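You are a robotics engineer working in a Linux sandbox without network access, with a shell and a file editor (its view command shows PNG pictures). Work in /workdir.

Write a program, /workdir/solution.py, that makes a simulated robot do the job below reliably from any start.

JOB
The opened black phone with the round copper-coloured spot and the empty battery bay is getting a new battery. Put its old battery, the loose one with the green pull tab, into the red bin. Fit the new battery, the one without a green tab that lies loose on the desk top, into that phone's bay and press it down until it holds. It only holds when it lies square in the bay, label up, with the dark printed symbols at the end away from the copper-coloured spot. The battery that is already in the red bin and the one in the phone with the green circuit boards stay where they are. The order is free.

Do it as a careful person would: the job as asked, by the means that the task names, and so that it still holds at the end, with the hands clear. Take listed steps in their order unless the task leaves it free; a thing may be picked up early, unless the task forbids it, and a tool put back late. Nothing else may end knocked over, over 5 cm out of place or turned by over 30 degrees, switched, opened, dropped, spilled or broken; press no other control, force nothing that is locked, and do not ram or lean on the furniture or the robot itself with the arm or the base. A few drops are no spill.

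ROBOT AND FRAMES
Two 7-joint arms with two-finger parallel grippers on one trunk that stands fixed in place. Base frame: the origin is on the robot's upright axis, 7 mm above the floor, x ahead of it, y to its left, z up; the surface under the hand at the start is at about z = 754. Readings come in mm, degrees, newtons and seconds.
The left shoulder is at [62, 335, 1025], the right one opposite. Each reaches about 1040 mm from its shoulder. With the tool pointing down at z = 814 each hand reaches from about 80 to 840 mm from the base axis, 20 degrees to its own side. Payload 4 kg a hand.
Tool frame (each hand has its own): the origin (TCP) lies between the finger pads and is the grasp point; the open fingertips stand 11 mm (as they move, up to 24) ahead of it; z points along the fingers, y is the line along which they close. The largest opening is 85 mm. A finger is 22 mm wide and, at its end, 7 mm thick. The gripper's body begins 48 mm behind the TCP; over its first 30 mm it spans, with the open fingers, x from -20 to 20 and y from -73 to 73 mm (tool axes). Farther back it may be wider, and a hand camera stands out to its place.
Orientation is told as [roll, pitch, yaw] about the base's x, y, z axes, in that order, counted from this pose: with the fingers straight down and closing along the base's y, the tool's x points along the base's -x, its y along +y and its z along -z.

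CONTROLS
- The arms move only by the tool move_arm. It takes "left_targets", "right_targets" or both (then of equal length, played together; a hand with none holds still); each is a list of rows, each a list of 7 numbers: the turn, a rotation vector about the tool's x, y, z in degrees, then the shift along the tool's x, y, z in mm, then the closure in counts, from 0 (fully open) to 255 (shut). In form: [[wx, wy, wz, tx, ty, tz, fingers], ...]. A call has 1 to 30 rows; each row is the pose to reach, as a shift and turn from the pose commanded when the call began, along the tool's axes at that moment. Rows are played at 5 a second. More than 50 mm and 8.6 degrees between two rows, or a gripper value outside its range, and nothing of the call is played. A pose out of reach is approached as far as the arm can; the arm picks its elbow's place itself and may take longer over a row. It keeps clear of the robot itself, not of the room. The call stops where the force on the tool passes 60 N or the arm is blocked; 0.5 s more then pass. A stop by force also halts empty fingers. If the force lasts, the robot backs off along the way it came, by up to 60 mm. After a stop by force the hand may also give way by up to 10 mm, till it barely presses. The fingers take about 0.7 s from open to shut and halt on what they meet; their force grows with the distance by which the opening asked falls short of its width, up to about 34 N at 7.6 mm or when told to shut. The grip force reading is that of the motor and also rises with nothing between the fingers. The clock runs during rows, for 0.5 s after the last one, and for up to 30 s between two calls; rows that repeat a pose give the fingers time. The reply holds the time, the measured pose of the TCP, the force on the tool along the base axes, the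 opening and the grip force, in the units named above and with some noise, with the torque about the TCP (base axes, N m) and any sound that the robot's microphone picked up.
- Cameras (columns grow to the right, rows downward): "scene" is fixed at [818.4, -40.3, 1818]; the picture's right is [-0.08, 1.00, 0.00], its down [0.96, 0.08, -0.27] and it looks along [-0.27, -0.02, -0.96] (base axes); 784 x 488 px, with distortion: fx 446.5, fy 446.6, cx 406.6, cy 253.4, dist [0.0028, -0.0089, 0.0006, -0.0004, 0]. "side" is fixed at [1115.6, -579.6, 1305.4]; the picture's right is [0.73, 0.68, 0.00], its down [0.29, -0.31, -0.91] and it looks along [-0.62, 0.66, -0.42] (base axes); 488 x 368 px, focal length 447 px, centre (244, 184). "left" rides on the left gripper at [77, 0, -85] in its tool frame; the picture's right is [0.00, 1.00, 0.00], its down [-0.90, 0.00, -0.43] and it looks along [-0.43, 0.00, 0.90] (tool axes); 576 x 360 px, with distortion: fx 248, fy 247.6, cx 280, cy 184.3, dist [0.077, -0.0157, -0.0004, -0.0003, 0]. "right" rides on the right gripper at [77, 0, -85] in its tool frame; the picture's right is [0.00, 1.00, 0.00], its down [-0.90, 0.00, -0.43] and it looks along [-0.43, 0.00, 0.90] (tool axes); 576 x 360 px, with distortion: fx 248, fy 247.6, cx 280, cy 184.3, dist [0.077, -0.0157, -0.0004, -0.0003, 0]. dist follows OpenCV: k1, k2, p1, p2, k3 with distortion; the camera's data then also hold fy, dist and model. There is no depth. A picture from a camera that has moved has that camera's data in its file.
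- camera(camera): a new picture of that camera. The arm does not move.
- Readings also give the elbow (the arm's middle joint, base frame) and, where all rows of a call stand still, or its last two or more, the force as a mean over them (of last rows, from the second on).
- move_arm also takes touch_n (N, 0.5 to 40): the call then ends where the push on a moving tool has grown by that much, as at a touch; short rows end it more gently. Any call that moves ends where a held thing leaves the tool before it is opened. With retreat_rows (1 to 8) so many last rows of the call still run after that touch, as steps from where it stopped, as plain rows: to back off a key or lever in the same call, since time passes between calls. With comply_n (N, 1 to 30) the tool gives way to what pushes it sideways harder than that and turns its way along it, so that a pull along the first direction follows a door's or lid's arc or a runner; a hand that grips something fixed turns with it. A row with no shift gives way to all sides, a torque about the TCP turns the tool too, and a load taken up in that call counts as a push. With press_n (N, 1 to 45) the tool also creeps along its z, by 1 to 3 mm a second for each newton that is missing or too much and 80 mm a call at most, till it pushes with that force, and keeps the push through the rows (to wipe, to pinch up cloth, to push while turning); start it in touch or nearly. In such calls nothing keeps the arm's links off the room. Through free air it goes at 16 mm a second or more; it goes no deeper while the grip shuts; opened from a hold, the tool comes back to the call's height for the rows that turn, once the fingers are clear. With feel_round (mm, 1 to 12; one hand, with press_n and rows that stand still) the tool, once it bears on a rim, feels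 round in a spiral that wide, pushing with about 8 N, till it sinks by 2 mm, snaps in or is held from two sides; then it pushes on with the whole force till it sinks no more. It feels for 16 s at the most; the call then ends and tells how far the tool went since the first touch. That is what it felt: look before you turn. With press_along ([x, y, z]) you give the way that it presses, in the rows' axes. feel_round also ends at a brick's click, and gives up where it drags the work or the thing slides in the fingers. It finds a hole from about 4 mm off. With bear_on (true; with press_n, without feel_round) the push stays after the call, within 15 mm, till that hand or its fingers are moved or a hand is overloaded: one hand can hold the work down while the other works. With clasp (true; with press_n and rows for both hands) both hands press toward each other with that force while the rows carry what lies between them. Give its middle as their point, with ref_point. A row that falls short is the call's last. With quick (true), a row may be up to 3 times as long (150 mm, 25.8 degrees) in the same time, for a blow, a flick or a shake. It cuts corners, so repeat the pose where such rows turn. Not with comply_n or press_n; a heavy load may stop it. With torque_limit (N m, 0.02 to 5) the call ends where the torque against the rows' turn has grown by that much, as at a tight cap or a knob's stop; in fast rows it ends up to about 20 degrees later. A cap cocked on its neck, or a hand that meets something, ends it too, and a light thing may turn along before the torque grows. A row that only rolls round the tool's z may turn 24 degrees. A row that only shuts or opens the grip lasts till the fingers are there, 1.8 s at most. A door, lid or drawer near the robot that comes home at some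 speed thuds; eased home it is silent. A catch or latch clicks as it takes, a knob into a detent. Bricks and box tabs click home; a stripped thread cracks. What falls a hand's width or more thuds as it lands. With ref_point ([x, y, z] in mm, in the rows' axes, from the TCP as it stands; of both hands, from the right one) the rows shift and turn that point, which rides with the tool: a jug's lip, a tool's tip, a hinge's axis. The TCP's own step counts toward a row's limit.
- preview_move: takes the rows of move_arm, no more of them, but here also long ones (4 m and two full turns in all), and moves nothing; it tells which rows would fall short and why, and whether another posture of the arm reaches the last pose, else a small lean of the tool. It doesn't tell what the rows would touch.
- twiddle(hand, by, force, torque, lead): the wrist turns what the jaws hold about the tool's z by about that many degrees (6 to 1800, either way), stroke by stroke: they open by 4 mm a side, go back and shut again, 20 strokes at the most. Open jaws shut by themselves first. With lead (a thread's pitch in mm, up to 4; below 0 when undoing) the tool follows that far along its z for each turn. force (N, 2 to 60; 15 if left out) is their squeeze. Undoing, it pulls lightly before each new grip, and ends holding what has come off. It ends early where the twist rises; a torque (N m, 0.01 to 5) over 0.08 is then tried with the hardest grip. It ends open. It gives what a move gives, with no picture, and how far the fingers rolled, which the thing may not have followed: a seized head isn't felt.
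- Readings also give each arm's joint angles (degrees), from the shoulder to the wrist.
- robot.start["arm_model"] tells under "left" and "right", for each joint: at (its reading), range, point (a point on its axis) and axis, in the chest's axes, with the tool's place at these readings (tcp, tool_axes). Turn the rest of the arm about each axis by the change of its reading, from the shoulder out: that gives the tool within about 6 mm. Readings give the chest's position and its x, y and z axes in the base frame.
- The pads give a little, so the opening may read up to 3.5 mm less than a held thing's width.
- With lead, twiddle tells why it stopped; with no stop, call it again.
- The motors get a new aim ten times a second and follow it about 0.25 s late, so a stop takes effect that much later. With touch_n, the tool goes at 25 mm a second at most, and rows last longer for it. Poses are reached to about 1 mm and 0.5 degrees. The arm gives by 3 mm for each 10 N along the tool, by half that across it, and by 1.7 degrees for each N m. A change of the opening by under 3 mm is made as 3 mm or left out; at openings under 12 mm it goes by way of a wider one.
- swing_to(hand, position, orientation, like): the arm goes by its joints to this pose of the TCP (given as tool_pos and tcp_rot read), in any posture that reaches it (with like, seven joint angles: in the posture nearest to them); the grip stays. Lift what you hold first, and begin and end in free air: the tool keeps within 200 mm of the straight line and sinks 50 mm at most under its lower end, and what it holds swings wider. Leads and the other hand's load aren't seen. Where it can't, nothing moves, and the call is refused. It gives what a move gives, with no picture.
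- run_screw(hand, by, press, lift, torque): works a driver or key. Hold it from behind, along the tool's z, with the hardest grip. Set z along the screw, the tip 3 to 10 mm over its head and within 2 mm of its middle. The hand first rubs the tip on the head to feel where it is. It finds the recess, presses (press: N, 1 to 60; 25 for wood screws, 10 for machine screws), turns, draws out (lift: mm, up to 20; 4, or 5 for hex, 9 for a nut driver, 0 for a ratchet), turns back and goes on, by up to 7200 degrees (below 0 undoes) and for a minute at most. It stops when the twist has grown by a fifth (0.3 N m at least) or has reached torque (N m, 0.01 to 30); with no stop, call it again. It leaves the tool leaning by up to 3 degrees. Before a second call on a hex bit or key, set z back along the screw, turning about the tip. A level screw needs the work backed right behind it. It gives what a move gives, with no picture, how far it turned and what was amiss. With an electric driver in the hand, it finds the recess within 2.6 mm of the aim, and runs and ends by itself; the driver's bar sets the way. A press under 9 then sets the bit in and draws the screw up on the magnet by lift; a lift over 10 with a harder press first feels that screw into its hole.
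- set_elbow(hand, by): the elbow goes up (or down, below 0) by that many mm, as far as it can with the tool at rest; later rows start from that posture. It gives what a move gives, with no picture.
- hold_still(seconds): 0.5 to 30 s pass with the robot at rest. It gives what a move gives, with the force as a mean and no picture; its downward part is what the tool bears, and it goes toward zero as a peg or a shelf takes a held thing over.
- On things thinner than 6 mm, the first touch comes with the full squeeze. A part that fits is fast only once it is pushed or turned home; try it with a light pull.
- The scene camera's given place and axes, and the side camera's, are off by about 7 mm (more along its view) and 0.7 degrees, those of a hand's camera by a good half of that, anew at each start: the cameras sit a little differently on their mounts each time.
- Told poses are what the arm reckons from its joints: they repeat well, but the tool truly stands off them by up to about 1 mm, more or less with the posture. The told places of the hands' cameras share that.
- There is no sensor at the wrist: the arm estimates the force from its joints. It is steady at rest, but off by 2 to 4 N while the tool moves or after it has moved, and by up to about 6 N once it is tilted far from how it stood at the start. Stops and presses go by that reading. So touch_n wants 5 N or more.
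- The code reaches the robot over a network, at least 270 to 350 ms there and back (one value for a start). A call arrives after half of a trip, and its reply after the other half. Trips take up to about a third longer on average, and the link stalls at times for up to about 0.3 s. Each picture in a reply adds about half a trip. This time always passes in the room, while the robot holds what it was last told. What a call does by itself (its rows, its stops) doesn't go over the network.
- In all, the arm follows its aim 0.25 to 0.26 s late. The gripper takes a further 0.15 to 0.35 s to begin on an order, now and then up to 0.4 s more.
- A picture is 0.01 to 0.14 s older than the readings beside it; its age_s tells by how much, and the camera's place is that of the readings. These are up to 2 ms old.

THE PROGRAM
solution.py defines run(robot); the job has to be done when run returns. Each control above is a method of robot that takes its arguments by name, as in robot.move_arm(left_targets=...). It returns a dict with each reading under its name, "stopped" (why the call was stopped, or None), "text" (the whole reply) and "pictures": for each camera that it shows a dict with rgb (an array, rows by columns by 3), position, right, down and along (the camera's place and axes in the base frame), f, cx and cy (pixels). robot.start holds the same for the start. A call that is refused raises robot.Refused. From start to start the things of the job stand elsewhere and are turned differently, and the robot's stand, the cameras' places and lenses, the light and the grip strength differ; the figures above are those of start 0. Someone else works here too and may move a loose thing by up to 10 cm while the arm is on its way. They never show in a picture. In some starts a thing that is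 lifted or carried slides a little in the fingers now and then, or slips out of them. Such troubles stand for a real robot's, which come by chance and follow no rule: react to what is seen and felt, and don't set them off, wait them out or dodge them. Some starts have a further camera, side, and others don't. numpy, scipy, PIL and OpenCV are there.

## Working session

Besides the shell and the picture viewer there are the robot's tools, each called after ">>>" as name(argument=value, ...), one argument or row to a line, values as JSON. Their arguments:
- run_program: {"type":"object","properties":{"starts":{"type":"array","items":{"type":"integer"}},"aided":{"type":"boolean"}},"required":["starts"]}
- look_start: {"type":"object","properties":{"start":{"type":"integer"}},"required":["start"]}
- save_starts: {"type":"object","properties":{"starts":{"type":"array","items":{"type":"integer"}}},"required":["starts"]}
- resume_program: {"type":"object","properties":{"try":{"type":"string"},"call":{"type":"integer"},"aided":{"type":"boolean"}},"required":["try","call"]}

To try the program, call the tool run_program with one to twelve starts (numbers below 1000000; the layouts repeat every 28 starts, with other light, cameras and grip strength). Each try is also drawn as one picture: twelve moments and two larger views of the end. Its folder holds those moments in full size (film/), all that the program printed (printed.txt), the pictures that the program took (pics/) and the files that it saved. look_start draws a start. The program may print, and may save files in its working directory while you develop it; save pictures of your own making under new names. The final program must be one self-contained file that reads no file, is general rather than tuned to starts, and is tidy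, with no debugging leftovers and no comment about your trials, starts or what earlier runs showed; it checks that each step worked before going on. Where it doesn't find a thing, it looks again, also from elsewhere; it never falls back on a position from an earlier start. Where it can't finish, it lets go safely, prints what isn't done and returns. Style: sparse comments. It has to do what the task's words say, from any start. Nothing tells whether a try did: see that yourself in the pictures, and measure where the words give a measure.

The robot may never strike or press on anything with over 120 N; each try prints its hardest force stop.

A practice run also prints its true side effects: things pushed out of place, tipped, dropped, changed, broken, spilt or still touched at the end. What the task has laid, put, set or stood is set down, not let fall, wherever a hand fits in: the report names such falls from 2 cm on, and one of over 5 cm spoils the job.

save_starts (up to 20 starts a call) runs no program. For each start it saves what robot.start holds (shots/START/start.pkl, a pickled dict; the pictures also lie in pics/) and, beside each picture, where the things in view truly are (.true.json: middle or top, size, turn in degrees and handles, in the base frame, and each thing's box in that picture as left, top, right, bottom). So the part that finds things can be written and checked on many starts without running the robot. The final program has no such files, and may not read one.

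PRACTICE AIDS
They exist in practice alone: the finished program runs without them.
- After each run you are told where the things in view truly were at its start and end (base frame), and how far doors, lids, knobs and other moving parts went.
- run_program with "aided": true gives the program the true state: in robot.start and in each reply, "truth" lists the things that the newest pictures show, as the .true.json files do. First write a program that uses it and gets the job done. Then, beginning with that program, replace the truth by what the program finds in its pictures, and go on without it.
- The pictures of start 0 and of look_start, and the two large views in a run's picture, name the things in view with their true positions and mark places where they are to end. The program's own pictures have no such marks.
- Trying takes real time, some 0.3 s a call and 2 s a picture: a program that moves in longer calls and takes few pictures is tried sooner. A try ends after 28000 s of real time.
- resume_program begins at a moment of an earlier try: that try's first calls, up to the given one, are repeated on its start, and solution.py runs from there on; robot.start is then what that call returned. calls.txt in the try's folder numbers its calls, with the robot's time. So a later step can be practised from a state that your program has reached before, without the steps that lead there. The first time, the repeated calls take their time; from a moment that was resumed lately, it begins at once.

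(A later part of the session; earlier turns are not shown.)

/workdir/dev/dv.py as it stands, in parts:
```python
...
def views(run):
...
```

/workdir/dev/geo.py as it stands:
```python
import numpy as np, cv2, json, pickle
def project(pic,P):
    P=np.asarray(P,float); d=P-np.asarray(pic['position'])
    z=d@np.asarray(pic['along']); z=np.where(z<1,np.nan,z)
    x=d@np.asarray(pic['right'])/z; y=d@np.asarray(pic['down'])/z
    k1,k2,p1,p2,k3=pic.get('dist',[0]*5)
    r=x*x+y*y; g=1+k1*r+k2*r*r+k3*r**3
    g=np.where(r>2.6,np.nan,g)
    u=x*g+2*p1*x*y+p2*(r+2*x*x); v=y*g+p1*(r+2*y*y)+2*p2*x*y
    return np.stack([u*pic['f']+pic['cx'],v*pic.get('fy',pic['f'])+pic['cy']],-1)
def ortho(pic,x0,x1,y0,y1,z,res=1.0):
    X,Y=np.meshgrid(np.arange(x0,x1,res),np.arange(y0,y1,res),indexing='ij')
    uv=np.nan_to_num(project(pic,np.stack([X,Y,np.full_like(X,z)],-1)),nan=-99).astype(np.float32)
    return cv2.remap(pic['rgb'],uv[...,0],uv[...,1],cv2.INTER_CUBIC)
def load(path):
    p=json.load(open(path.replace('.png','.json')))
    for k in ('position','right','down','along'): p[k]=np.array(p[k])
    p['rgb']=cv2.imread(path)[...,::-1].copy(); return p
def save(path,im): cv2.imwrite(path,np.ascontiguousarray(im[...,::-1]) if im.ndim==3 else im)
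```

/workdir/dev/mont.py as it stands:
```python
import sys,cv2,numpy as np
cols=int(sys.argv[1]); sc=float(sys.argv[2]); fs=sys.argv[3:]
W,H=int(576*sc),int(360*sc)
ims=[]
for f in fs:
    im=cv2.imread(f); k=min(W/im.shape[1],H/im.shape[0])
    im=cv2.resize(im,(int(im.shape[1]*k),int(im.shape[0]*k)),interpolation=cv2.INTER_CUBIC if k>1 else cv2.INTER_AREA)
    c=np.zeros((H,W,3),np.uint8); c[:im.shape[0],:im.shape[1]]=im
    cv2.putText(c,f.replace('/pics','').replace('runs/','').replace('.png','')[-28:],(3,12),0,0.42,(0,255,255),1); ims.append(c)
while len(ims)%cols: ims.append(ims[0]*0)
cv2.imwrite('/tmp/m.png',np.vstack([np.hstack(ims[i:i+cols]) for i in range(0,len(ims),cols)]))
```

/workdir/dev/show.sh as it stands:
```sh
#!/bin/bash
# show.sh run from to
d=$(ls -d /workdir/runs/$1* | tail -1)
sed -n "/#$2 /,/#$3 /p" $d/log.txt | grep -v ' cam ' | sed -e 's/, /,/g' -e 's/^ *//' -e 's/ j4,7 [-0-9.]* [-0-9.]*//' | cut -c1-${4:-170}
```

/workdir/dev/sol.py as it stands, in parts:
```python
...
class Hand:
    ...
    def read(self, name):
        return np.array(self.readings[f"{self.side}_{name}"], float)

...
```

```bash
cd /workdir; python3 dev/mont.py 2 1.2 runs/010_start2/pics/{078_left,086_left,093_scene,146_right,149_right,164_right}.png; dev/show.sh 010_start2 100 135 200; ls runs/010_start2; cat runs/010_start2/printed.txt
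```

```text
#100 t183.8 r [719.5,-152.4,785.1] [-0.1,0.0,92.8] F [-0.7,-0.7,1.4] w 85.2 0.1
measure_battery <[ 719.63 -152.45  755.34] yaw 92.67 tilt 0.0>
#102 t186.1 r [719.7,-152.6,785.3] [-0.1,0.0,92.8] F [-0.9,-0.8,1.4] w 72.4 0.0
#103 t187.7 r [719.7,-152.2,773.4] [0.0,0.0,92.8] F [-1.1,1.6,2.2] w 72.4 0.1
#104 t190.1 r [720.3,-152.5,767.6] [0.1,0.0,92.8] F [-2.2,-0.7,7.0] w 72.8 1.6 touch_n=6.0
ground 751.9814850082811 top 755.3385124864003
#105 t191.7 r [719.5,-152.3,767.7] [0.0,0.0,92.8] F [-0.8,-0.2,3.8] w 72.4 1.4
#106 t193.4 r [718.5,-152.0,770.0] [-0.1,0.0,92.8] F [-1.1,0.1,2.0] w 72.4 0.1
#107 t195.1 r [719.4,-153.0,771.2] [-0.1,0.0,92.8] F [-1.8,0.6,1.2] w 72.4 0.0
#108 t196.5 r [719.4,-153.0,771.2] [-0.1,0.0,92.8] F [-2.0,0.6,1.3] w 65.2 0.0
#109 t198.1 r [719.4,-153.0,771.2] [-0.1,0.0,92.8] F [-1.8,0.5,1.4] w 62.4 0.2
#110 t199.7 r [719.8,-152.8,771.9] [-0.1,0.0,92.8] F [-2.3,1.1,4.4] w 62.0 21.1
TRUE new battery [720.0,-154.0,755.0] 3.0 0
#111 t201.3 r [719.9,-153.0,771.9] [-0.1,-0.1,92.8] F [-0.7,0.5,4.6] w 62.0 42.3
measure_battery <[ 719.75 -153.15  755.61] yaw 92.74 tilt 0.4>
held [ 0.17  0.18 16.29] [-0.2  -0.28  0.06]
#113 t204.3 r [719.5,-153.0,811.2] [-0.1,0.0,92.8] F [-0.2,0.0,-0.3] w 62.0 41.9
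TRUE new battery [720.0,-154.0,794.0] 3.0 0
measure_battery <[ 719.03 -152.94  794.76] yaw 92.81 tilt 0.4>
held [-0.08  0.5  16.44] [-0.29 -0.32 -0.01]
#115 t206.6 r [654.5,-118.8,812.4] [-0.4,0.1,86.2] F [-0.1,-2.2,0.7] w 51.2 0.1 stopped in row 5 (right hand): the held thing left the tool; the commanded pose is now the measured one
TRUE new battery [695.0,-133.0,758.0] -2.0 5
Retry: the new battery has slipped
#116 t209.3 r [653.2,-119.0,938.3] [-0.4,0.1,86.2] F [-0.9,-1.2,0.7] w 51.2 0.0
#117 t210.8 r [653.3,-119.0,938.2] [-0.3,0.1,86.2] F [-0.8,-1.1,0.7] w 85.2 0.2
#118 t213.7 r [423.4,21.9,952.0] [-0.5,-0.2,62.1] F [-0.5,-1.4,0.3] w 85.2 0.0
#119 t215.3 r [423.0,19.8,953.4] [-0.5,-0.2,62.1] F [-0.1,-0.7,0.1] w 85.2 0.1
#120 t217.2 r [423.7,19.0,901.7] [-0.5,-0.1,62.1] F [0.2,0.2,1.2] w 85.2 0.0
measure_phone <[422.9   19.82 761.45] yaw 62.62 tilt 0.0>
#122 t220.0 r [424.1,19.3,811.2] [-0.5,-0.2,62.1] F [-1.3,-0.2,1.2] w 85.2 0.1
measure_phone <[422.74  19.92 761.54] yaw 62.66 tilt 0.0>
#124 t221.7 r [424.1,19.4,811.5] [-0.5,-0.2,62.1] F [-1.4,-0.3,1.1] w 85.2 0.0
#125 t224.3 r [423.4,19.6,938.5] [-0.5,-0.2,62.1] F [-0.1,-1.2,1.3] w 85.2 0.0
#126 t227.4 r [652.2,-120.3,954.7] [-0.3,0.1,86.0] F [-1.5,-0.3,0.2] w 85.2 0.0
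#127 t229.0 r [654.4,-118.6,952.6] [-0.3,0.1,85.9] F [-1.4,-1.0,0.9] w 85.2 0.0
#128 t230.9 r [654.5,-118.3,910.9] [-0.3,0.1,86.0] F [-0.8,-1.0,1.1] w 85.2 0.0
measure_battery None
find_batteries [('new',<[ 695.2  -131.92  754.85] yaw 87.34 tilt 0.0>),('old',<[693.36  -0.8  751.63] yaw 4.12 tilt 0.0>),('fitted',<[613.34 -52.62 764.66] yaw 64.12 tilt 0.0>)]
#130 t234.0 r [654.8,-118.3,938.1] [-0.3,0.1,85.9] F [-2.3,-1.6,0.8] w 85.2 0.1
#131 t235.9 r [694.8,-131.9,952.9] [-0.1,-0.1,86.9] F [-0.3,-1.7,1.8] w 85.2 0.0
#132 t237.8 r [695.5,-132.1,904.9] [-0.1,-0.1,86.9] F [-0.9,-0.4,0.9] w 85.2 0.1
measure_battery <[ 694.35 -132.29  756.11] yaw 87.42 tilt 0.0>
#134 t240.3 r [695.4,-132.4,826.3] [-0.1,-0.1,86.9] F [-0.6,-0.5,-0.2] w 85.2 0.0
calls.txt
film
film.png
log.txt
pics
printed.txt
solution.py
views.pkl
Retry: the old battery has slipped
Retry: the old battery has slipped
Retry: 'old' is no longer where it was seen
Not done: the old battery is not in the bin: 'old' is no longer where it was seen
Retry: the new battery has slipped
Retry: the fingers missed the new battery
Retry: the fingers missed the new battery
Not done: the new battery is not fitted: the fingers missed the new battery
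```

View /tmp/m.png

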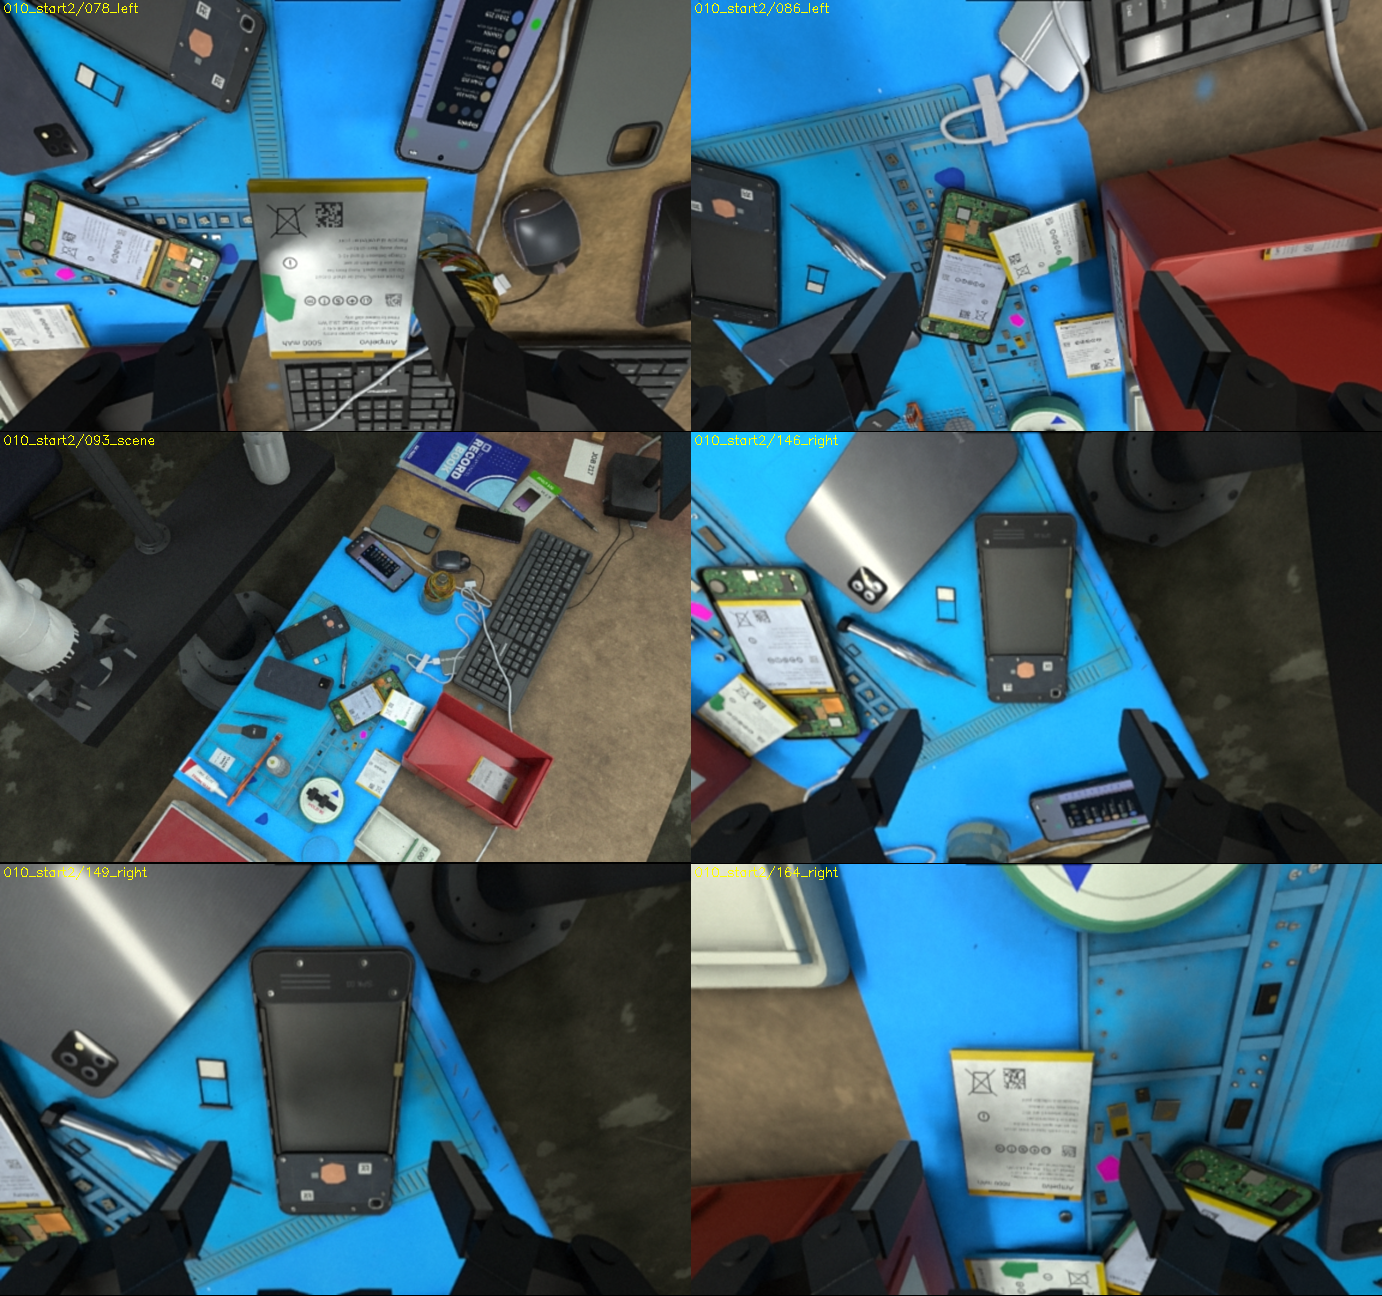

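```bash
cd /workdir; dev/show.sh 010_start6 36 48 200 | grep -v TRUE; dev/show.sh 010_start6 62 72 200| grep -v TRUE; grep -m1 'TRUE red' runs/010_start6/log.txt; cd dev; cat > /tmp/t.py <<'E'
from dv import *
V=views('010_start6')
for n in V: print(n,V[n].file.split('/')[-1],end='; ')
E
python3 -c "exec(open('/tmp/t.py').read())"
```

```text
#36 t64.2 l [503.4,183.6,940.3] [-0.2,0.2,0.2] F [-0.4,0.3,-3.0] w 62.1 28.2
measure_battery <[503.98 184.08 923.05] yaw 0.42 tilt 0.7>
held [-0.64  0.54 17.24] [-0.33 -0.93 -0.22]
#38 t70.6 l [770.7,-48.3,934.5] [-0.1,21.1,149.7] F [-2.1,2.1,-1.3] w 62.1 29.0
measure_battery <[774.82 -50.92 919.01] yaw 149.91 tilt 20.2>
held [-1.02  0.21 16.21] [-0.29 -0.93 -0.2 ]
find_bin None
fit (<[818.61 -25.98 881.12] yaw -0.73 tilt 0.0>,0.9722222222222222)
#41 t73.5 l [773.3,-37.1,933.7] [0.0,19.9,149.2] F [-1.6,-1.4,-0.3] w 62.1 27.8
measure_battery <[777.23 -39.68 918.08] yaw 149.35 tilt 19.2>
held [-0.9   0.2  16.29] [-0.22 -0.74 -0.14]
find_bin None
fit (<[858.29 -26.38 881.2 ] yaw -1.04 tilt 0.0>,0.7317073170731707)
#44 t76.5 l [812.0,-40.5,938.8] [0.2,27.1,149.1] F [-0.7,0.4,-2.0] w 62.1 28.3
measure_battery <[817.51 -44.51 923.86] yaw 149.35 tilt 26.2>
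held [-0.77  0.55 16.39] [-0.22 -0.89 -0.23]
find_bin None
fit (<[858.29 -26.38 886.  ] yaw -1.04 tilt 0.0>,0.0)
Retry: the bin is no longer where it was seen
#47 t83.5 l [502.9,183.5,960.0] [0.1,0.3,0.2] F [1.4,1.4,-1.7] w 62.1 28.5
#48 t86.7 l [503.0,183.6,781.1] [0.0,0.4,0.2] F [-1.3,0.3,0.0] w 62.1 27.9
#62 t113.6 r [509.6,-40.2,950.4] [-0.1,10.2,-100.1] F [-0.1,1.8,0.9] w 85.2 0.0
#64 t117.3 r [510.1,-40.4,960.4] [0.0,-8.0,-149.8] F [-1.5,2.6,-0.1] w 85.2 0.0
#66 t120.8 r [510.4,-39.6,950.5] [-0.2,20.0,-180.0] F [1.4,0.8,0.7] w 85.2 0.0
calibrate (array([ 0.63,-2.26, 1.12]),array([-0.07, 0.27,-0.05]))
#68 t124.3 r [771.3,-27.6,960.0] [0.0,17.0,-150.0] F [-0.4,0.7,0.9] w 85.2 0.1
#69 t125.4 r [771.0,-27.4,960.2] [0.1,17.1,-150.0] F [-0.4,0.7,0.8] w 85.2 0.1
measure_battery None
find_batteries [('binned',<[876.65 -21.96 763.23] yaw 178.45 tilt 0.0>)]
Retry: the old battery is not seen in the bin
#71 t128.0 r [771.0,-27.3,960.1] [0.1,17.1,-150.0] F [-0.4,0.7,0.7] w 67.2 0.0
#72 t129.4 r [771.0,-27.4,960.1] [0.1,17.1,-150.0] F [-0.4,0.7,0.8] w 85.2 0.1
      TRUE red battery bin [820.0, -25.0, 819.0] -91.0 1
6 007_left.png; 8 010_left.png; 10 012_left.png; 12 015_left.png; 14 017_left.png; 16 020_left.png; 20 025_left.png; 22 028_left.png; 24 030_left.png; 33 041_left.png; 35 044_left.png; 37 046_left.png; 39 049_left.png; 40 050_left.png; 42 052_left.png; 43 053_left.png; 45 056_left.png; 46 057_left.png; 57 071_right.png; 59 074_right.png; 61 076_right.png; 63 079_right.png; 65 081_right.png; 67 084_right.png; 70 087_right.png; 78 097_left.png; 80 099_left.png; 82 101_left.png; 91 112_left.png; 93 114_left.png; 95 117_left.png; 97 119_left.png; 98 120_left.png; 100 123_left.png; 101 124_left.png; 103 126_left.png; 104 127_left.png; 106 129_left.png; 107 130_left.png;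 110 134_left.png; 114 139_left.png; 115 140_left.png; 123 148_right.png; 125 150_right.png; 130 156_right.png; 132 159_right.png; 134 161_right.png; 147 175_right.png; 149 177_right.png; 151 180_right.png; 153 182_right.png; 154 183_right.png; 156 185_right.png; 157 186_right.png; 159 188_right.png; 160 189_right.png; 164 194_right.png; 172 203_right.png; 
```

```bash
cd /workdir; python3 dev/mont.py 2 1.1 runs/010_start6/pics/{050_left,053_left,044_left,084_right,000_side,000_scene}.png
```

```text
(no output)
```

View /tmp/m.png

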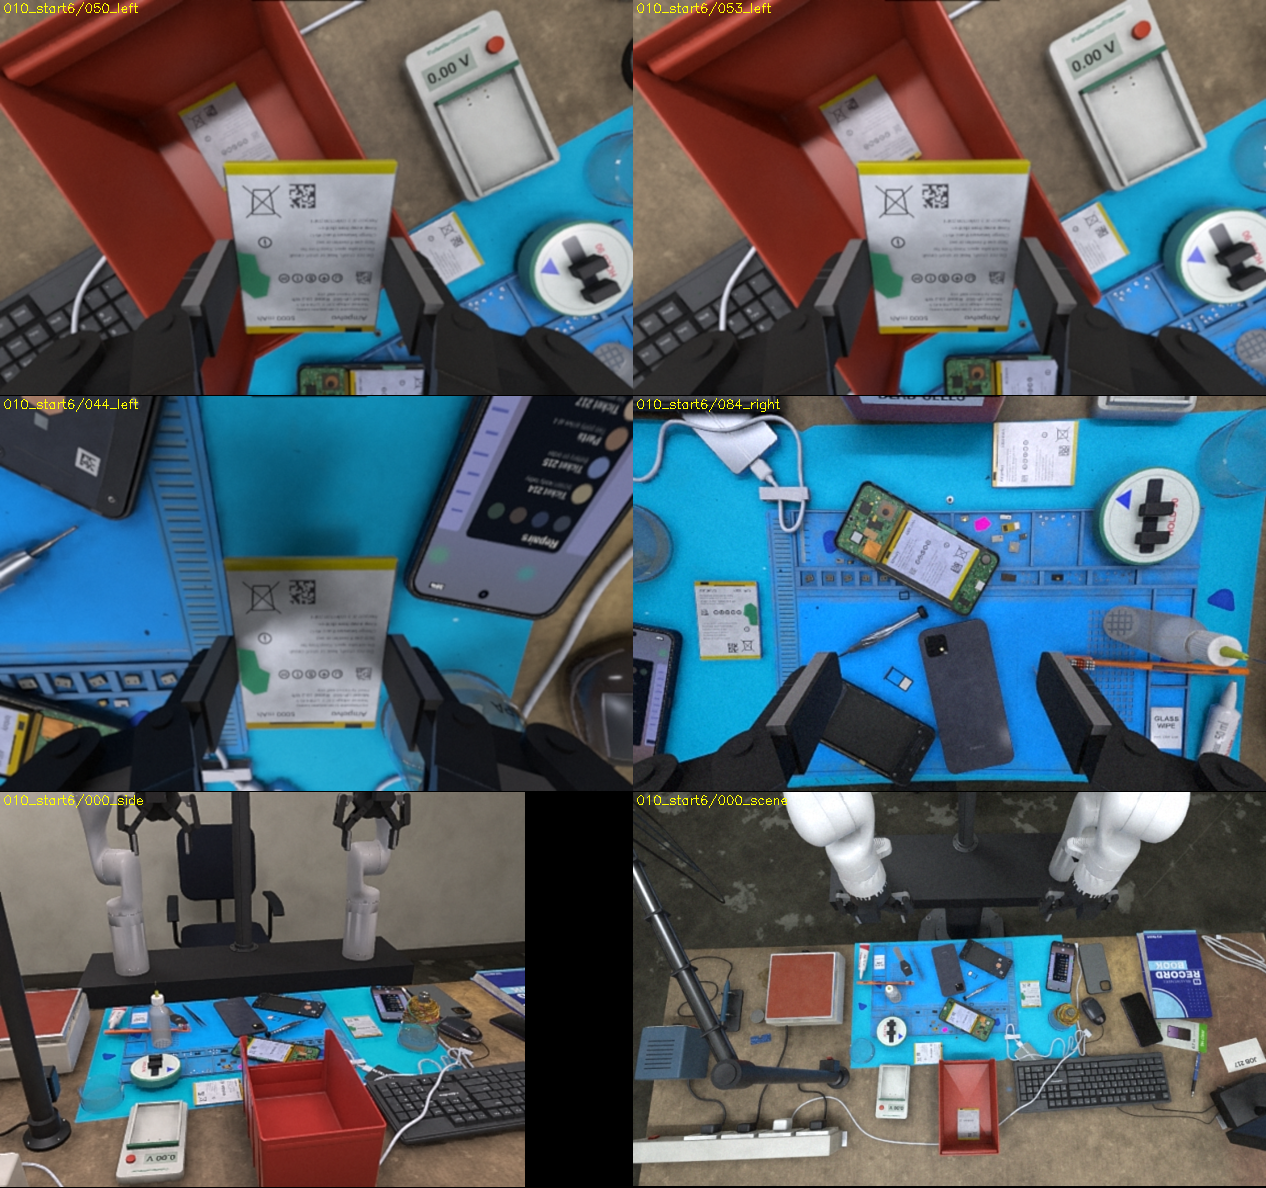

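>>> run_program(
  starts=[7,8,9,10,11,12,13,14],
  aided=true,
)

```text
start 7: the program ran to its end; ended at 361 s after 215 calls; force stops 0; side effects: none; picture: runs/011_start7/film.png
truly, at the start (base frame, mm): green-tab battery middle [525.0, 154.0, 765.0], turned -89.0 degrees; red battery bin middle [844.0, -52.0, 827.0], turned -90.0 degrees; opened black phone middle [409.0, 19.0, 768.0], turned -29.0 degrees; needle cap middle [527.0, -264.0, 880.0], turned -89.0 degrees; needle bottle middle [527.0, -264.0, 817.0], turned -89.0 degrees; tweezer leg middle [419.0, -205.0, 770.0], turned to -0.0 degrees (shut 0.0, open 4.0); steel tweezers middle [424.0, -197.0, 770.0], turned -67.0 degrees; flat pry tool middle [409.0, -246.0, 767.0], turned -63.0 degrees; orange toothbrush middle [483.0, -294.0, 775.0], turned 89.0 degrees; grey back shell middle [442.0, -100.0, 769.0], turned -77.0 degrees; wipe sachet middle [412.0, -317.0, 766.0], turned -88.0 degrees; blue opening pick middle [487.0, -318.0, 766.0], turned 111.0 degrees; silicone repair mat middle [498.0, -115.0, 765.0], turned -89.0 degrees; glue tube middle [409.0, -369.0, 770.0], turned -92.0 degrees; speaker cover middle [375.0, -41.0, 771.0], turned -29.0 degrees; earpiece speaker middle [575.0, -143.0, 766.0], turned -95.0 degrees
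truly, at the end (base frame, mm): green-tab battery middle [834.0, -74.0, 774.0], turned 64.0 degrees; red battery bin middle [844.0, -53.0, 827.0], turned -90.0 degrees; opened black phone middle [409.0, 18.0, 768.0], turned -29.0 degrees; needle cap middle [527.0, -264.0, 880.0], turned -89.0 degrees; white phone plug middle [364.0, 314.0, 765.0], turned 94.0 degrees; wipe sachet middle [412.0, -317.0, 766.0], turned -88.0 degrees; glue tube middle [409.0, -369.0, 770.0], turned -92.0 degrees; needle bottle middle [527.0, -264.0, 817.0], turned -89.0 degrees; spirit bottle cap middle [603.0, 241.0, 868.0], turned -89.0 degrees; cased phone middle [439.0, 255.0, 767.0], turned -101.0 degrees; flat pry tool middle [409.0, -246.0, 767.0], turned -63.0 degrees; grey phone case middle [446.0, 364.0, 767.0], turned -84.0 degrees; tweezer leg middle [419.0, -205.0, 770.0], turned to -0.0 degrees (shut 0.0, open 4.0); steel tweezers middle [424.0, -197.0, 770.0], turned -67.0 degrees; orange toothbrush middle [483.0, -294.0, 775.0], turned 89.0 degrees; blue opening pick middle [487.0, -318.0, 766.0], turned 111.0 degrees
truly, parts that move: tweezer leg turns from 0 (shut) to 4 (open) degrees: -0 at the start, -0 to -0 on the way, -0 at the end; precision screwdriver swivel cap turns from 0 (shut) to 360 (open) degrees: -0 at the start, -0 to -0 on the way, 0 at the end; green battery pull tab turns from 0 (shut) to 150 (open) degrees: 7.9 at the start, 4 to 7.9 on the way, 4 at the end; phone side key slides from 0 (shut) to 1 (open) mm: -0 at the start, -0 to -0 on the way, -0 at the end; pad plus key slides from 0 (shut) to 2 (open) mm: -0 at the start, -0 to -0 on the way, -0 at the end; pad Enter key slides from 0 (shut) to 2 (open) mm: -0 at the start, -0 to -0 on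 the way, -0 at the end; pad minus key slides from 0 (shut) to 2 (open) mm: -0 at the start, -0 to -0 on the way, -0 at the end; pad 6 key slides from 0 (shut) to 2 (open) mm: -0 at the start, -0 to -0 on the way, -0 at the end
Retry: the old battery has slipped
Retry: the old battery has slipped
Retry: the old battery has slipped
Not done: the old battery is not in the bin: the old battery has slipped
Retry: the new battery has slipped
Retry: the new battery has slipped

start 8: the program ran to its end; ended at 265 s after 154 calls; force stops 0; side effects: none; picture: runs/011_start8/film.png
truly, at the start (base frame, mm): green-tab battery middle [502.0, 182.0, 770.0], turned -90.0 degrees; red battery bin middle [817.0, -29.0, 832.0], turned -91.0 degrees; opened black phone middle [383.0, 50.0, 773.0], turned -30.0 degrees; needle cap middle [496.0, -236.0, 885.0], turned -90.0 degrees; needle bottle middle [496.0, -236.0, 822.0], turned -90.0 degrees; tweezer leg middle [389.0, -174.0, 775.0], turned to -0.0 degrees (shut 0.0, open 4.0); steel tweezers middle [395.0, -167.0, 775.0], turned -68.0 degrees; flat pry tool middle [379.0, -215.0, 772.0], turned -64.0 degrees; orange toothbrush middle [451.0, -265.0, 780.0], turned 88.0 degrees; wipe sachet middle [380.0, -287.0, 771.0], turned -89.0 degrees; blue opening pick middle [455.0, -288.0, 771.0], turned 110.0 degrees; grey back shell middle [414.0, -70.0, 774.0], turned -78.0 degrees; silicone repair mat middle [470.0, -85.0, 770.0], turned -90.0 degrees; earpiece speaker middle [546.0, -168.0, 771.0], turned -91.0 degrees; spirit bottle cap middle [581.0, 269.0, 873.0], turned -90.0 degrees; board holder jaw middle [609.0, -244.0, 796.0], slid to -0.0 (shut 0.0, open 26.0)
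truly, at the end (base frame, mm): green-tab battery middle [502.0, 182.0, 770.0], turned -90.0 degrees; red battery bin middle [817.0, -29.0, 832.0], turned -91.0 degrees; opened black phone middle [384.0, 50.0, 773.0], turned -30.0 degrees; needle cap middle [497.0, -235.0, 885.0], turned -90.0 degrees; spirit bottle cap middle [581.0, 269.0, 873.0], turned -90.0 degrees; needle bottle middle [497.0, -235.0, 822.0], turned -90.0 degrees; glue tube middle [376.0, -338.0, 775.0], turned -93.0 degrees; wipe sachet middle [380.0, -286.0, 771.0], turned -89.0 degrees; white phone plug middle [344.0, 345.0, 770.0], turned 93.0 degrees; cased phone middle [418.0, 286.0, 772.0], turned -102.0 degrees; orange toothbrush middle [451.0, -265.0, 780.0], turned 88.0 degrees; flat pry tool middle [379.0, -215.0, 772.0], turned -64.0 degrees; grey phone case middle [426.0, 394.0, 772.0], turned -85.0 degrees; blue opening pick middle [455.0, -288.0, 771.0], turned 110.0 degrees; tweezer leg middle [389.0, -174.0, 775.0], turned to -0.0 degrees (shut 0.0, open 4.0); steel tweezers middle [395.0, -167.0, 775.0], turned -68.0 degrees
truly, parts that move: tweezer leg turns from 0 (shut) to 4 (open) degrees: -0 at the start, -0 to -0 on the way, -0 at the end; board holder jaw slides from 0 (shut) to 26 (open) mm: -0 at the start, -0 to -0 on the way, -0 at the end; precision screwdriver swivel cap turns from 0 (shut) to 360 (open) degrees: -0 at the start, -0 to -0 on the way, 0 at the end; green battery pull tab turns from 0 (shut) to 150 (open) degrees: 7.9 at the start, 7.9 to 7.9 on the way, 7.9 at the end; phone side key slides from 0 (shut) to 1 (open) mm: -0 at the start, -0 to -0 on the way, -0 at the end
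Retry: 'old' is no longer where it was seen
Retry: 'old' is no longer where it was seen
Retry: 'old' is no longer where it was seen
Not done: the old battery is not in the bin: 'old' is no longer where it was seen
Retry: the new battery has slipped

start 9: the program ran to its end; ended at 235 s after 135 calls; force stops 0; side effects: none; picture: runs/011_start9/film.png
truly, at the start (base frame, mm): green-tab battery middle [486.0, 171.0, 760.0], turned -85.0 degrees; red battery bin middle [819.0, -13.0, 822.0], turned -86.0 degrees; opened black phone middle [380.0, 29.0, 763.0], turned -25.0 degrees; spirit bottle cap middle [558.0, 264.0, 863.0], turned -85.0 degrees; glass spirit bottle middle [558.0, 264.0, 811.0], turned -85.0 degrees; needle cap middle [517.0, -246.0, 875.0], turned -85.0 degrees; cased phone middle [394.0, 267.0, 762.0], turned -97.0 degrees; green battery pull tab middle [496.0, 148.0, 763.0], turned to 7.9 degrees (shut 0.0, open 150.0); board cover middle [403.0, 78.0, 766.0], turned -25.0 degrees; white phone plug middle [315.0, 319.0, 760.0], turned 98.0 degrees; grey phone case middle [393.0, 375.0, 762.0], turned -80.0 degrees; precision screwdriver middle [480.0, 18.0, 766.0], turned -57.0 degrees; computer mouse middle [533.0, 363.0, 773.0], turned -57.0 degrees; grey back shell middle [421.0, -88.0, 764.0], turned -73.0 degrees; right mouse button middle [565.0, 369.0, 777.0], slid to -0.0 (shut 0.0, open 1.0); SIM tray middle [433.0, -11.0, 761.0], turned -30.0 degrees
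truly, at the end (base frame, mm): green-tab battery middle [647.0, 10.0, 769.0], turned 81.0 degrees; red battery bin middle [819.0, -13.0, 822.0], turned -86.0 degrees; opened black phone middle [380.0, 29.0, 763.0], turned -25.0 degrees; needle cap middle [517.0, -246.0, 875.0], turned -85.0 degrees; spirit bottle cap middle [558.0, 264.0, 863.0], turned -85.0 degrees; white phone plug middle [315.0, 319.0, 760.0], turned 98.0 degrees; cased phone middle [394.0, 267.0, 762.0], turned -97.0 degrees; wipe sachet middle [406.0, -307.0, 761.0], turned -84.0 degrees; grey phone case middle [393.0, 375.0, 762.0], turned -80.0 degrees; needle bottle middle [517.0, -246.0, 812.0], turned -85.0 degrees; glue tube middle [407.0, -358.0, 765.0], turned -88.0 degrees; flat pry tool middle [399.0, -235.0, 762.0], turned -59.0 degrees; tweezer leg middle [405.0, -194.0, 765.0], turned to -0.0 degrees (shut 0.0, open 4.0); steel tweezers middle [410.0, -186.0, 765.0], turned -63.0 degrees; orange toothbrush middle [475.0, -279.0, 770.0], turned 93.0 degrees; glass spirit bottle middle [558.0, 264.0, 811.0], turned -85.0 degrees
truly, parts that move: green battery pull tab turns from 0 (shut) to 150 (open) degrees: 7.9 at the start, 7.5 to 8 on the way, 8 at the end; right mouse button slides from 0 (shut) to 1 (open) mm: -0 at the start, -0 to -0 on the way, -0 at the end; tweezer leg turns from 0 (shut) to 4 (open) degrees: -0 at the start, -0 to -0 on the way, -0 at the end; left mouse button slides from 0 (shut) to 1 (open) mm: -0 at the start, -0 to -0 on the way, -0 at the end; precision screwdriver swivel cap turns from 0 (shut) to 360 (open) degrees: -0 at the start, -0 to -0 on the way, -0 at the end; phone side key slides from 0 (shut) to 1 (open) mm: -0 at the start, -0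 to -0 on the way, -0 at the end; pad Enter key slides from 0 (shut) to 2 (open) mm: -0 at the start, -0 to -0 on the way, -0 at the end; pad dot key slides from 0 (shut) to 2 (open) mm: -0 at the start, -0 to -0 on the way, -0 at the end
Retry: the old battery has slipped
Retry: the old battery is not seen in the bin
Retry: 'old' was not found on the desk
Not done: the old battery is not in the bin: 'old' was not found on the desk

start 10: the program ran to its end; ended at 195 s after 109 calls; force stops 0; side effects: none; picture: runs/011_start10/film.png
truly, at the start (base frame, mm): green-tab battery middle [511.0, 173.0, 767.0], turned -86.0 degrees; red battery bin middle [841.0, -16.0, 829.0], turned -87.0 degrees; opened black phone middle [403.0, 32.0, 770.0], turned -26.0 degrees; needle cap middle [536.0, -244.0, 882.0], turned -86.0 degrees; steel tweezers middle [430.0, -183.0, 771.0], turned -64.0 degrees; tweezer leg middle [425.0, -191.0, 771.0], turned to -0.0 degrees (shut 0.0, open 4.0); speaker cover middle [373.0, -29.0, 773.0], turned -26.0 degrees; grey back shell middle [443.0, -85.0, 771.0], turned -74.0 degrees; spirit bottle cap middle [585.0, 265.0, 870.0], turned -86.0 degrees; needle bottle middle [536.0, -244.0, 818.0], turned -86.0 degrees; flat pry tool middle [418.0, -232.0, 768.0], turned -60.0 degrees; board cover middle [427.0, 81.0, 773.0], turned -26.0 degrees; SIM card middle [451.0, -16.0, 768.0], turned -31.0 degrees; silicone repair mat middle [499.0, -97.0, 767.0], turned -86.0 degrees; SIM tray middle [456.0, -9.0, 768.0], turned -31.0 degrees
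truly, at the end (base frame, mm): green-tab battery middle [511.0, 173.0, 767.0], turned -86.0 degrees; red battery bin middle [841.0, -16.0, 829.0], turned -87.0 degrees; opened black phone middle [403.0, 32.0, 770.0], turned -26.0 degrees; needle cap middle [536.0, -244.0, 882.0], turned -86.0 degrees; spirit bottle cap middle [585.0, 265.0, 870.0], turned -86.0 degrees; white phone plug middle [342.0, 324.0, 767.0], turned 97.0 degrees; cased phone middle [420.0, 270.0, 769.0], turned -98.0 degrees; wipe sachet middle [424.0, -304.0, 768.0], turned -85.0 degrees; glue tube middle [424.0, -355.0, 772.0], turned -89.0 degrees; grey phone case middle [421.0, 379.0, 769.0], turned -81.0 degrees; phone side key middle [420.0, 230.0, 770.0], slid to -0.0 (shut 0.0, open 1.0); needle bottle middle [536.0, -244.0, 818.0], turned -86.0 degrees; flat pry tool middle [418.0, -232.0, 768.0], turned -60.0 degrees; tweezer leg middle [425.0, -191.0, 771.0], turned to -0.0 degrees (shut 0.0, open 4.0); steel tweezers middle [430.0, -183.0, 771.0], turned -64.0 degrees; orange toothbrush middle [494.0, -277.0, 777.0], turned 92.0 degrees
truly, parts that move: tweezer leg turns from 0 (shut) to 4 (open) degrees: -0 at the start, -0 to -0 on the way, -0 at the end; green battery pull tab turns from 0 (shut) to 150 (open) degrees: 7.9 at the start, 7.9 to 7.9 on the way, 7.9 at the end; precision screwdriver swivel cap turns from 0 (shut) to 360 (open) degrees: -0 at the start, -0 to -0 on the way, -0 at the end; phone side key slides from 0 (shut) to 1 (open) mm: -0 at the start, -0 to -0 on the way, -0 at the end; board holder jaw slides from 0 (shut) to 26 (open) mm: -0 at the start, -0 to -0 on the way, -0 at the end
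Retry: 'old' is no longer where it was seen
Retry: 'old' is no longer where it was seen
Retry: 'old' is no longer where it was seen
Not done: the old battery is not in the bin: 'old' is no longer where it was seen

start 11: the program ran to its end; ended at 238 s after 138 calls; force stops 0; side effects: none; picture: runs/011_start11/film.png
truly, at the start (base frame, mm): green-tab battery middle [494.0, 152.0, 763.0], turned -90.0 degrees; red battery bin middle [811.0, -56.0, 825.0], turned -90.0 degrees; opened black phone middle [377.0, 18.0, 766.0], turned -30.0 degrees; needle cap middle [493.0, -266.0, 878.0], turned -90.0 degrees; spirit bottle cap middle [573.0, 239.0, 866.0], turned -90.0 degrees; board cover middle [404.0, 66.0, 769.0], turned -30.0 degrees; steel tweezers middle [391.0, -198.0, 768.0], turned -68.0 degrees; needle bottle middle [493.0, -266.0, 815.0], turned -90.0 degrees; tweezer leg middle [385.0, -206.0, 768.0], turned to -0.0 degrees (shut 0.0, open 4.0); grey back shell middle [409.0, -101.0, 767.0], turned -78.0 degrees; cased phone middle [409.0, 255.0, 765.0], turned -102.0 degrees; speaker cover middle [343.0, -41.0, 769.0], turned -30.0 degrees; flat pry tool middle [376.0, -246.0, 765.0], turned -64.0 degrees; green battery pull tab middle [501.0, 128.0, 766.0], turned to 7.9 degrees (shut 0.0, open 150.0); glass spirit bottle middle [573.0, 239.0, 815.0], turned -90.0 degrees; silicone repair mat middle [465.0, -116.0, 763.0], turned -90.0 degrees
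truly, at the end (base frame, mm): green-tab battery middle [772.0, -73.0, 768.0], turned 59.0 degrees; red battery bin middle [811.0, -56.0, 825.0], turned -91.0 degrees; opened black phone middle [377.0, 19.0, 766.0], turned -30.0 degrees; needle cap middle [493.0, -266.0, 878.0], turned -90.0 degrees; spirit bottle cap middle [573.0, 239.0, 866.0], turned -90.0 degrees; needle bottle middle [493.0, -266.0, 815.0], turned -90.0 degrees; white phone plug middle [334.0, 313.0, 763.0], turned 93.0 degrees; wipe sachet middle [378.0, -318.0, 764.0], turned -89.0 degrees; glue tube middle [374.0, -369.0, 768.0], turned -93.0 degrees; cased phone middle [409.0, 255.0, 765.0], turned -102.0 degrees; flat pry tool middle [376.0, -246.0, 765.0], turned -64.0 degrees; grey phone case middle [416.0, 363.0, 765.0], turned -85.0 degrees; orange toothbrush middle [448.0, -295.0, 773.0], turned 88.0 degrees; tweezer leg middle [385.0, -206.0, 768.0], turned to -0.0 degrees (shut 0.0, open 4.0); steel tweezers middle [391.0, -198.0, 768.0], turned -68.0 degrees; blue opening pick middle [452.0, -319.0, 764.0], turned 110.0 degrees
truly, parts that move: tweezer leg turns from 0 (shut) to 4 (open) degrees: -0 at the start, -0 to -0 on the way, -0 at the end; green battery pull tab turns from 0 (shut) to 150 (open) degrees: 7.9 at the start, 7.3 to 7.9 on the way, 7.3 at the end; left mouse button slides from 0 (shut) to 1 (open) mm: -0 at the start, -0 to -0 on the way, -0 at the end; precision screwdriver swivel cap turns from 0 (shut) to 360 (open) degrees: -0 at the start, -0 to -0 on the way, -0 at the end; phone side key slides from 0 (shut) to 1 (open) mm: -0 at the start, -0 to -0 on the way, -0 at the end; pad plus key slides from 0 (shut) to 2 (open) mm: -0 at the start, -0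 to -0 on the way, -0 at the end; pad Enter key slides from 0 (shut) to 2 (open) mm: -0 at the start, -0 to -0 on the way, -0 at the end; pad minus key slides from 0 (shut) to 2 (open) mm: -0 at the start, -0 to -0 on the way, -0 at the end

start 12: the program ran to its end; ended at 257 s after 153 calls; force stops 0; side effects: none; picture: runs/011_start12/film.png
truly, at the start (base frame, mm): green-tab battery middle [548.0, 184.0, 762.0], turned -93.0 degrees; red battery bin middle [851.0, -44.0, 825.0], turned -94.0 degrees; opened black phone middle [423.0, 58.0, 766.0], turned -33.0 degrees; spirit bottle cap middle [632.0, 266.0, 865.0], turned -93.0 degrees; board cover middle [453.0, 104.0, 769.0], turned -33.0 degrees; cased phone middle [469.0, 292.0, 765.0], turned -105.0 degrees; green battery pull tab middle [554.0, 160.0, 766.0], turned to 7.9 degrees (shut 0.0, open 150.0); needle cap middle [520.0, -233.0, 878.0], turned -93.0 degrees; glass spirit bottle middle [632.0, 266.0, 814.0], turned -93.0 degrees; speaker cover middle [385.0, 1.0, 769.0], turned -33.0 degrees; precision screwdriver middle [520.0, 34.0, 769.0], turned -65.0 degrees; SIM tray middle [470.0, 11.0, 764.0], turned -38.0 degrees; white phone plug middle [399.0, 355.0, 763.0], turned 90.0 degrees; SIM card middle [464.0, 4.0, 763.0], turned -38.0 degrees; grey phone case middle [484.0, 400.0, 765.0], turned -88.0 degrees; precision screwdriver swivel cap middle [545.0, -21.0, 770.0], turned to -0.0 degrees (shut 0.0, open 360.0)
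truly, at the end (base frame, mm): green-tab battery middle [587.0, 150.0, 764.0], turned -88.0 degrees; red battery bin middle [851.0, -44.0, 825.0], turned -94.0 degrees; opened black phone middle [423.0, 59.0, 766.0], turned -33.0 degrees; needle cap middle [520.0, -233.0, 878.0], turned -93.0 degrees; glue tube middle [395.0, -328.0, 767.0], turned -96.0 degrees; lamp boom middle [294.0, -650.0, 1247.0], turned to 100.0 degrees (shut 0.0, open 100.0); wipe sachet middle [402.0, -278.0, 764.0], turned -92.0 degrees; white phone plug middle [399.0, 355.0, 763.0], turned 90.0 degrees; needle bottle middle [520.0, -233.0, 814.0], turned -93.0 degrees; heat plate dial middle [364.0, -493.0, 798.0], turned to 0.0 degrees (shut 0.0, open 240.0); cased phone middle [469.0, 292.0, 765.0], turned -105.0 degrees; orange toothbrush middle [474.0, -259.0, 773.0], turned 85.0 degrees; flat pry tool middle [404.0, -206.0, 764.0], turned -67.0 degrees; blue opening pick middle [476.0, -283.0, 763.0], turned 107.0 degrees; spirit bottle cap middle [632.0, 266.0, 865.0], turned -93.0 degrees; tweezer leg middle [417.0, -166.0, 767.0], turned to -0.0 degrees (shut 0.0, open 4.0)
truly, parts that move: green battery pull tab turns from 0 (shut) to 150 (open) degrees: 7.9 at the start, 4.3 to 7.9 on the way, 4.4 at the end; precision screwdriver swivel cap turns from 0 (shut) to 360 (open) degrees: -0 at the start, -0 to -0 on the way, -0 at the end; tweezer leg turns from 0 (shut) to 4 (open) degrees: -0 at the start, -0 to -0 on the way, -0 at the end; lamp boom turns from 0 (shut) to 100 (open) degrees: 100 at the start, 100 to 100 on the way, 100 at the end; heat plate dial turns from 0 (shut) to 240 (open) degrees: 0 at the start, 0 to 0 on the way, 0 at the end; phone side key slides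 from 0 (shut) to 1 (open) mm: -0 at the start, -0 to -0 on the way, -0 at the end; board holder jaw slides from 0 (shut) to 26 (open) mm: -0 at the start, -0 to -0 on the way, -0 at the end; red test button slides from 0 (shut) to 2 (open) mm: -0 at the start, -0 to -0 on the way, -0 at the end
Retry: the old battery has slipped
Retry: the old battery has slipped
Retry: the fingers missed the old battery
Not done: the old battery is not in the bin: the fingers missed the old battery

start 13: the program ran to its end; ended at 308 s after 168 calls; force stops 0; side effects: none; picture: runs/011_start13/film.png
truly, at the start (base frame, mm): green-tab battery middle [530.0, 111.0, 763.0], turned -96.0 degrees; red battery bin middle [821.0, -133.0, 825.0], turned -97.0 degrees; opened black phone middle [398.0, -9.0, 766.0], turned -36.0 degrees; needle cap middle [481.0, -304.0, 878.0], turned -96.0 degrees; needle bottle middle [481.0, -304.0, 815.0], turned -96.0 degrees; steel tweezers middle [387.0, -225.0, 768.0], turned -74.0 degrees; tweezer leg middle [381.0, -232.0, 768.0], turned to -0.0 degrees (shut 0.0, open 4.0); flat pry tool middle [366.0, -271.0, 765.0], turned -70.0 degrees; grey back shell middle [417.0, -131.0, 767.0], turned -84.0 degrees; orange toothbrush middle [433.0, -328.0, 773.0], turned 82.0 degrees; silicone repair mat middle [470.0, -152.0, 763.0], turned -96.0 degrees; wipe sachet middle [360.0, -343.0, 764.0], turned -95.0 degrees; blue opening pick middle [434.0, -352.0, 764.0], turned 104.0 degrees; earpiece speaker middle [537.0, -242.0, 764.0], turned -97.0 degrees; earpiece speaker middle [543.0, -190.0, 764.0], turned -103.0 degrees; speaker cover middle [358.0, -63.0, 769.0], turned -36.0 degrees
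truly, at the end (base frame, mm): green-tab battery middle [827.0, -118.0, 773.0], turned 112.0 degrees; red battery bin middle [821.0, -133.0, 825.0], turned -97.0 degrees; opened black phone middle [399.0, -8.0, 766.0], turned -36.0 degrees; needle cap middle [481.0, -304.0, 878.0], turned -96.0 degrees; needle bottle middle [481.0, -304.0, 815.0], turned -96.0 degrees; wipe sachet middle [360.0, -343.0, 764.0], turned -95.0 degrees; flat pry tool middle [366.0, -271.0, 765.0], turned -70.0 degrees; tweezer leg middle [381.0, -232.0, 768.0], turned to -0.0 degrees (shut 0.0, open 4.0); white phone plug middle [390.0, 289.0, 763.0], turned 87.0 degrees; orange toothbrush middle [433.0, -328.0, 773.0], turned 82.0 degrees; steel tweezers middle [387.0, -225.0, 768.0], turned -74.0 degrees; glue tube middle [351.0, -393.0, 768.0], turned -99.0 degrees; blue opening pick middle [434.0, -352.0, 764.0], turned 104.0 degrees; grey phone case middle [478.0, 329.0, 765.0], turned -91.0 degrees; cased phone middle [458.0, 222.0, 765.0], turned -108.0 degrees; phone side key middle [451.0, 183.0, 766.0], slid to -0.0 (shut 0.0, open 1.0)
truly, parts that move: tweezer leg turns from 0 (shut) to 4 (open) degrees: -0 at the start, -0 to -0 on the way, -0 at the end; green battery pull tab turns from 0 (shut) to 150 (open) degrees: 7.9 at the start, 6.6 to 7.9 on the way, 6.6 at the end; precision screwdriver swivel cap turns from 0 (shut) to 360 (open) degrees: -0 at the start, -0 to -0 on the way, -0 at the end; phone side key slides from 0 (shut) to 1 (open) mm: -0 at the start, -0 to -0 on the way, -0 at the end; pad Enter key slides from 0 (shut) to 2 (open) mm: -0 at the start, -0 to -0 on the way, -0 at the end; pad dot key slides from 0 (shut) to 2 (open) mm: -0 at the start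, -0 to -0 on the way, -0 at the end; pad 3 key slides from 0 (shut) to 2 (open) mm: -0 at the start, -0 to -0 on the way, -0 at the end; pad plus key slides from 0 (shut) to 2 (open) mm: -0 at the start, -0 to -0 on the way, -0 at the end
Retry: row 1 steps farther than a row can; nothing moved

start 14: the program ran to its end; ended at 332 s after 189 calls; force stops 0; side effects: none; picture: runs/011_start14/film.png
truly, at the start (base frame, mm): green-tab battery middle [517.0, 173.0, 763.0], turned -84.0 degrees; red battery bin middle [855.0, -1.0, 826.0], turned -85.0 degrees; opened black phone middle [415.0, 28.0, 767.0], turned -24.0 degrees; needle cap middle [560.0, -242.0, 879.0], turned -84.0 degrees; spirit bottle cap middle [587.0, 268.0, 866.0], turned -84.0 degrees; board cover middle [437.0, 78.0, 770.0], turned -24.0 degrees; cased phone middle [422.0, 266.0, 766.0], turned -96.0 degrees; speaker cover middle [387.0, -34.0, 770.0], turned -24.0 degrees; white phone plug middle [342.0, 317.0, 764.0], turned 99.0 degrees; green battery pull tab middle [527.0, 150.0, 767.0], turned to 7.9 degrees (shut 0.0, open 150.0); steel tweezers middle [451.0, -186.0, 768.0], turned -62.0 degrees; tweezer leg middle [447.0, -194.0, 768.0], turned to -0.0 degrees (shut 0.0, open 4.0)
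truly, at the end (base frame, mm): green-tab battery middle [486.0, 136.0, 768.0], turned -1.0 degrees; red battery bin middle [855.0, -1.0, 826.0], turned -85.0 degrees; opened black phone middle [415.0, 28.0, 767.0], turned -24.0 degrees; needle cap middle [560.0, -242.0, 879.0], turned -84.0 degrees; spirit bottle cap middle [587.0, 268.0, 866.0], turned -84.0 degrees; white phone plug middle [342.0, 317.0, 764.0], turned 99.0 degrees; cased phone middle [422.0, 266.0, 766.0], turned -96.0 degrees; grey phone case middle [418.0, 375.0, 766.0], turned -79.0 degrees; phone side key middle [424.0, 226.0, 766.0], slid to -0.0 (shut 0.0, open 1.0); wipe sachet middle [451.0, -306.0, 765.0], turned -83.0 degrees; glue tube middle [453.0, -358.0, 768.0], turned -87.0 degrees; flat pry tool middle [441.0, -235.0, 765.0], turned -58.0 degrees; tweezer leg middle [447.0, -194.0, 768.0], turned to -0.0 degrees (shut 0.0, open 4.0); steel tweezers middle [451.0, -186.0, 768.0], turned -62.0 degrees; needle bottle middle [560.0, -242.0, 815.0], turned -84.0 degrees; orange toothbrush middle [519.0, -277.0, 774.0], turned 94.0 degrees
truly, parts that move: green battery pull tab turns from 0 (shut) to 150 (open) degrees: 7.9 at the start, 5.7 to 7.9 on the way, 5.7 at the end; tweezer leg turns from 0 (shut) to 4 (open) degrees: -0 at the start, -0 to -0 on the way, -0 at the end; left mouse button slides from 0 (shut) to 1 (open) mm: -0 at the start, -0 to -0 on the way, -0 at the end; right mouse button slides from 0 (shut) to 1 (open) mm: -0 at the start, -0 to -0 on the way, -0 at the end; precision screwdriver swivel cap turns from 0 (shut) to 360 (open) degrees: -0 at the start, -0 to -0 on the way, -0 at the end; phone side key slides from 0 (shut) to 1 (open) mm: -0 at the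 start, -0 to -0 on the way, -0 at the end; board holder jaw slides from 0 (shut) to 26 (open) mm: -0 at the start, -0 to -0 on the way, -0 at the end; red test button slides from 0 (shut) to 2 (open) mm: -0 at the start, -0 to -0 on the way, -0 at the end
Retry: 'old' is no longer where it was seen
Retry: 'old' is no longer where it was seen
Not done: the old battery is not in the bin: 'old' is no longer where it was seen
Retry: the new battery has slipped
Retry: the fingers missed the new battery
Retry: the fingers missed the new battery
Retry: the right hand did not get there (stopped in row 3 (right hand): the held thing left the tool; the commanded pose is now the measured one)
Not done: the new battery is not fitted: the fingers missed the new battery
```

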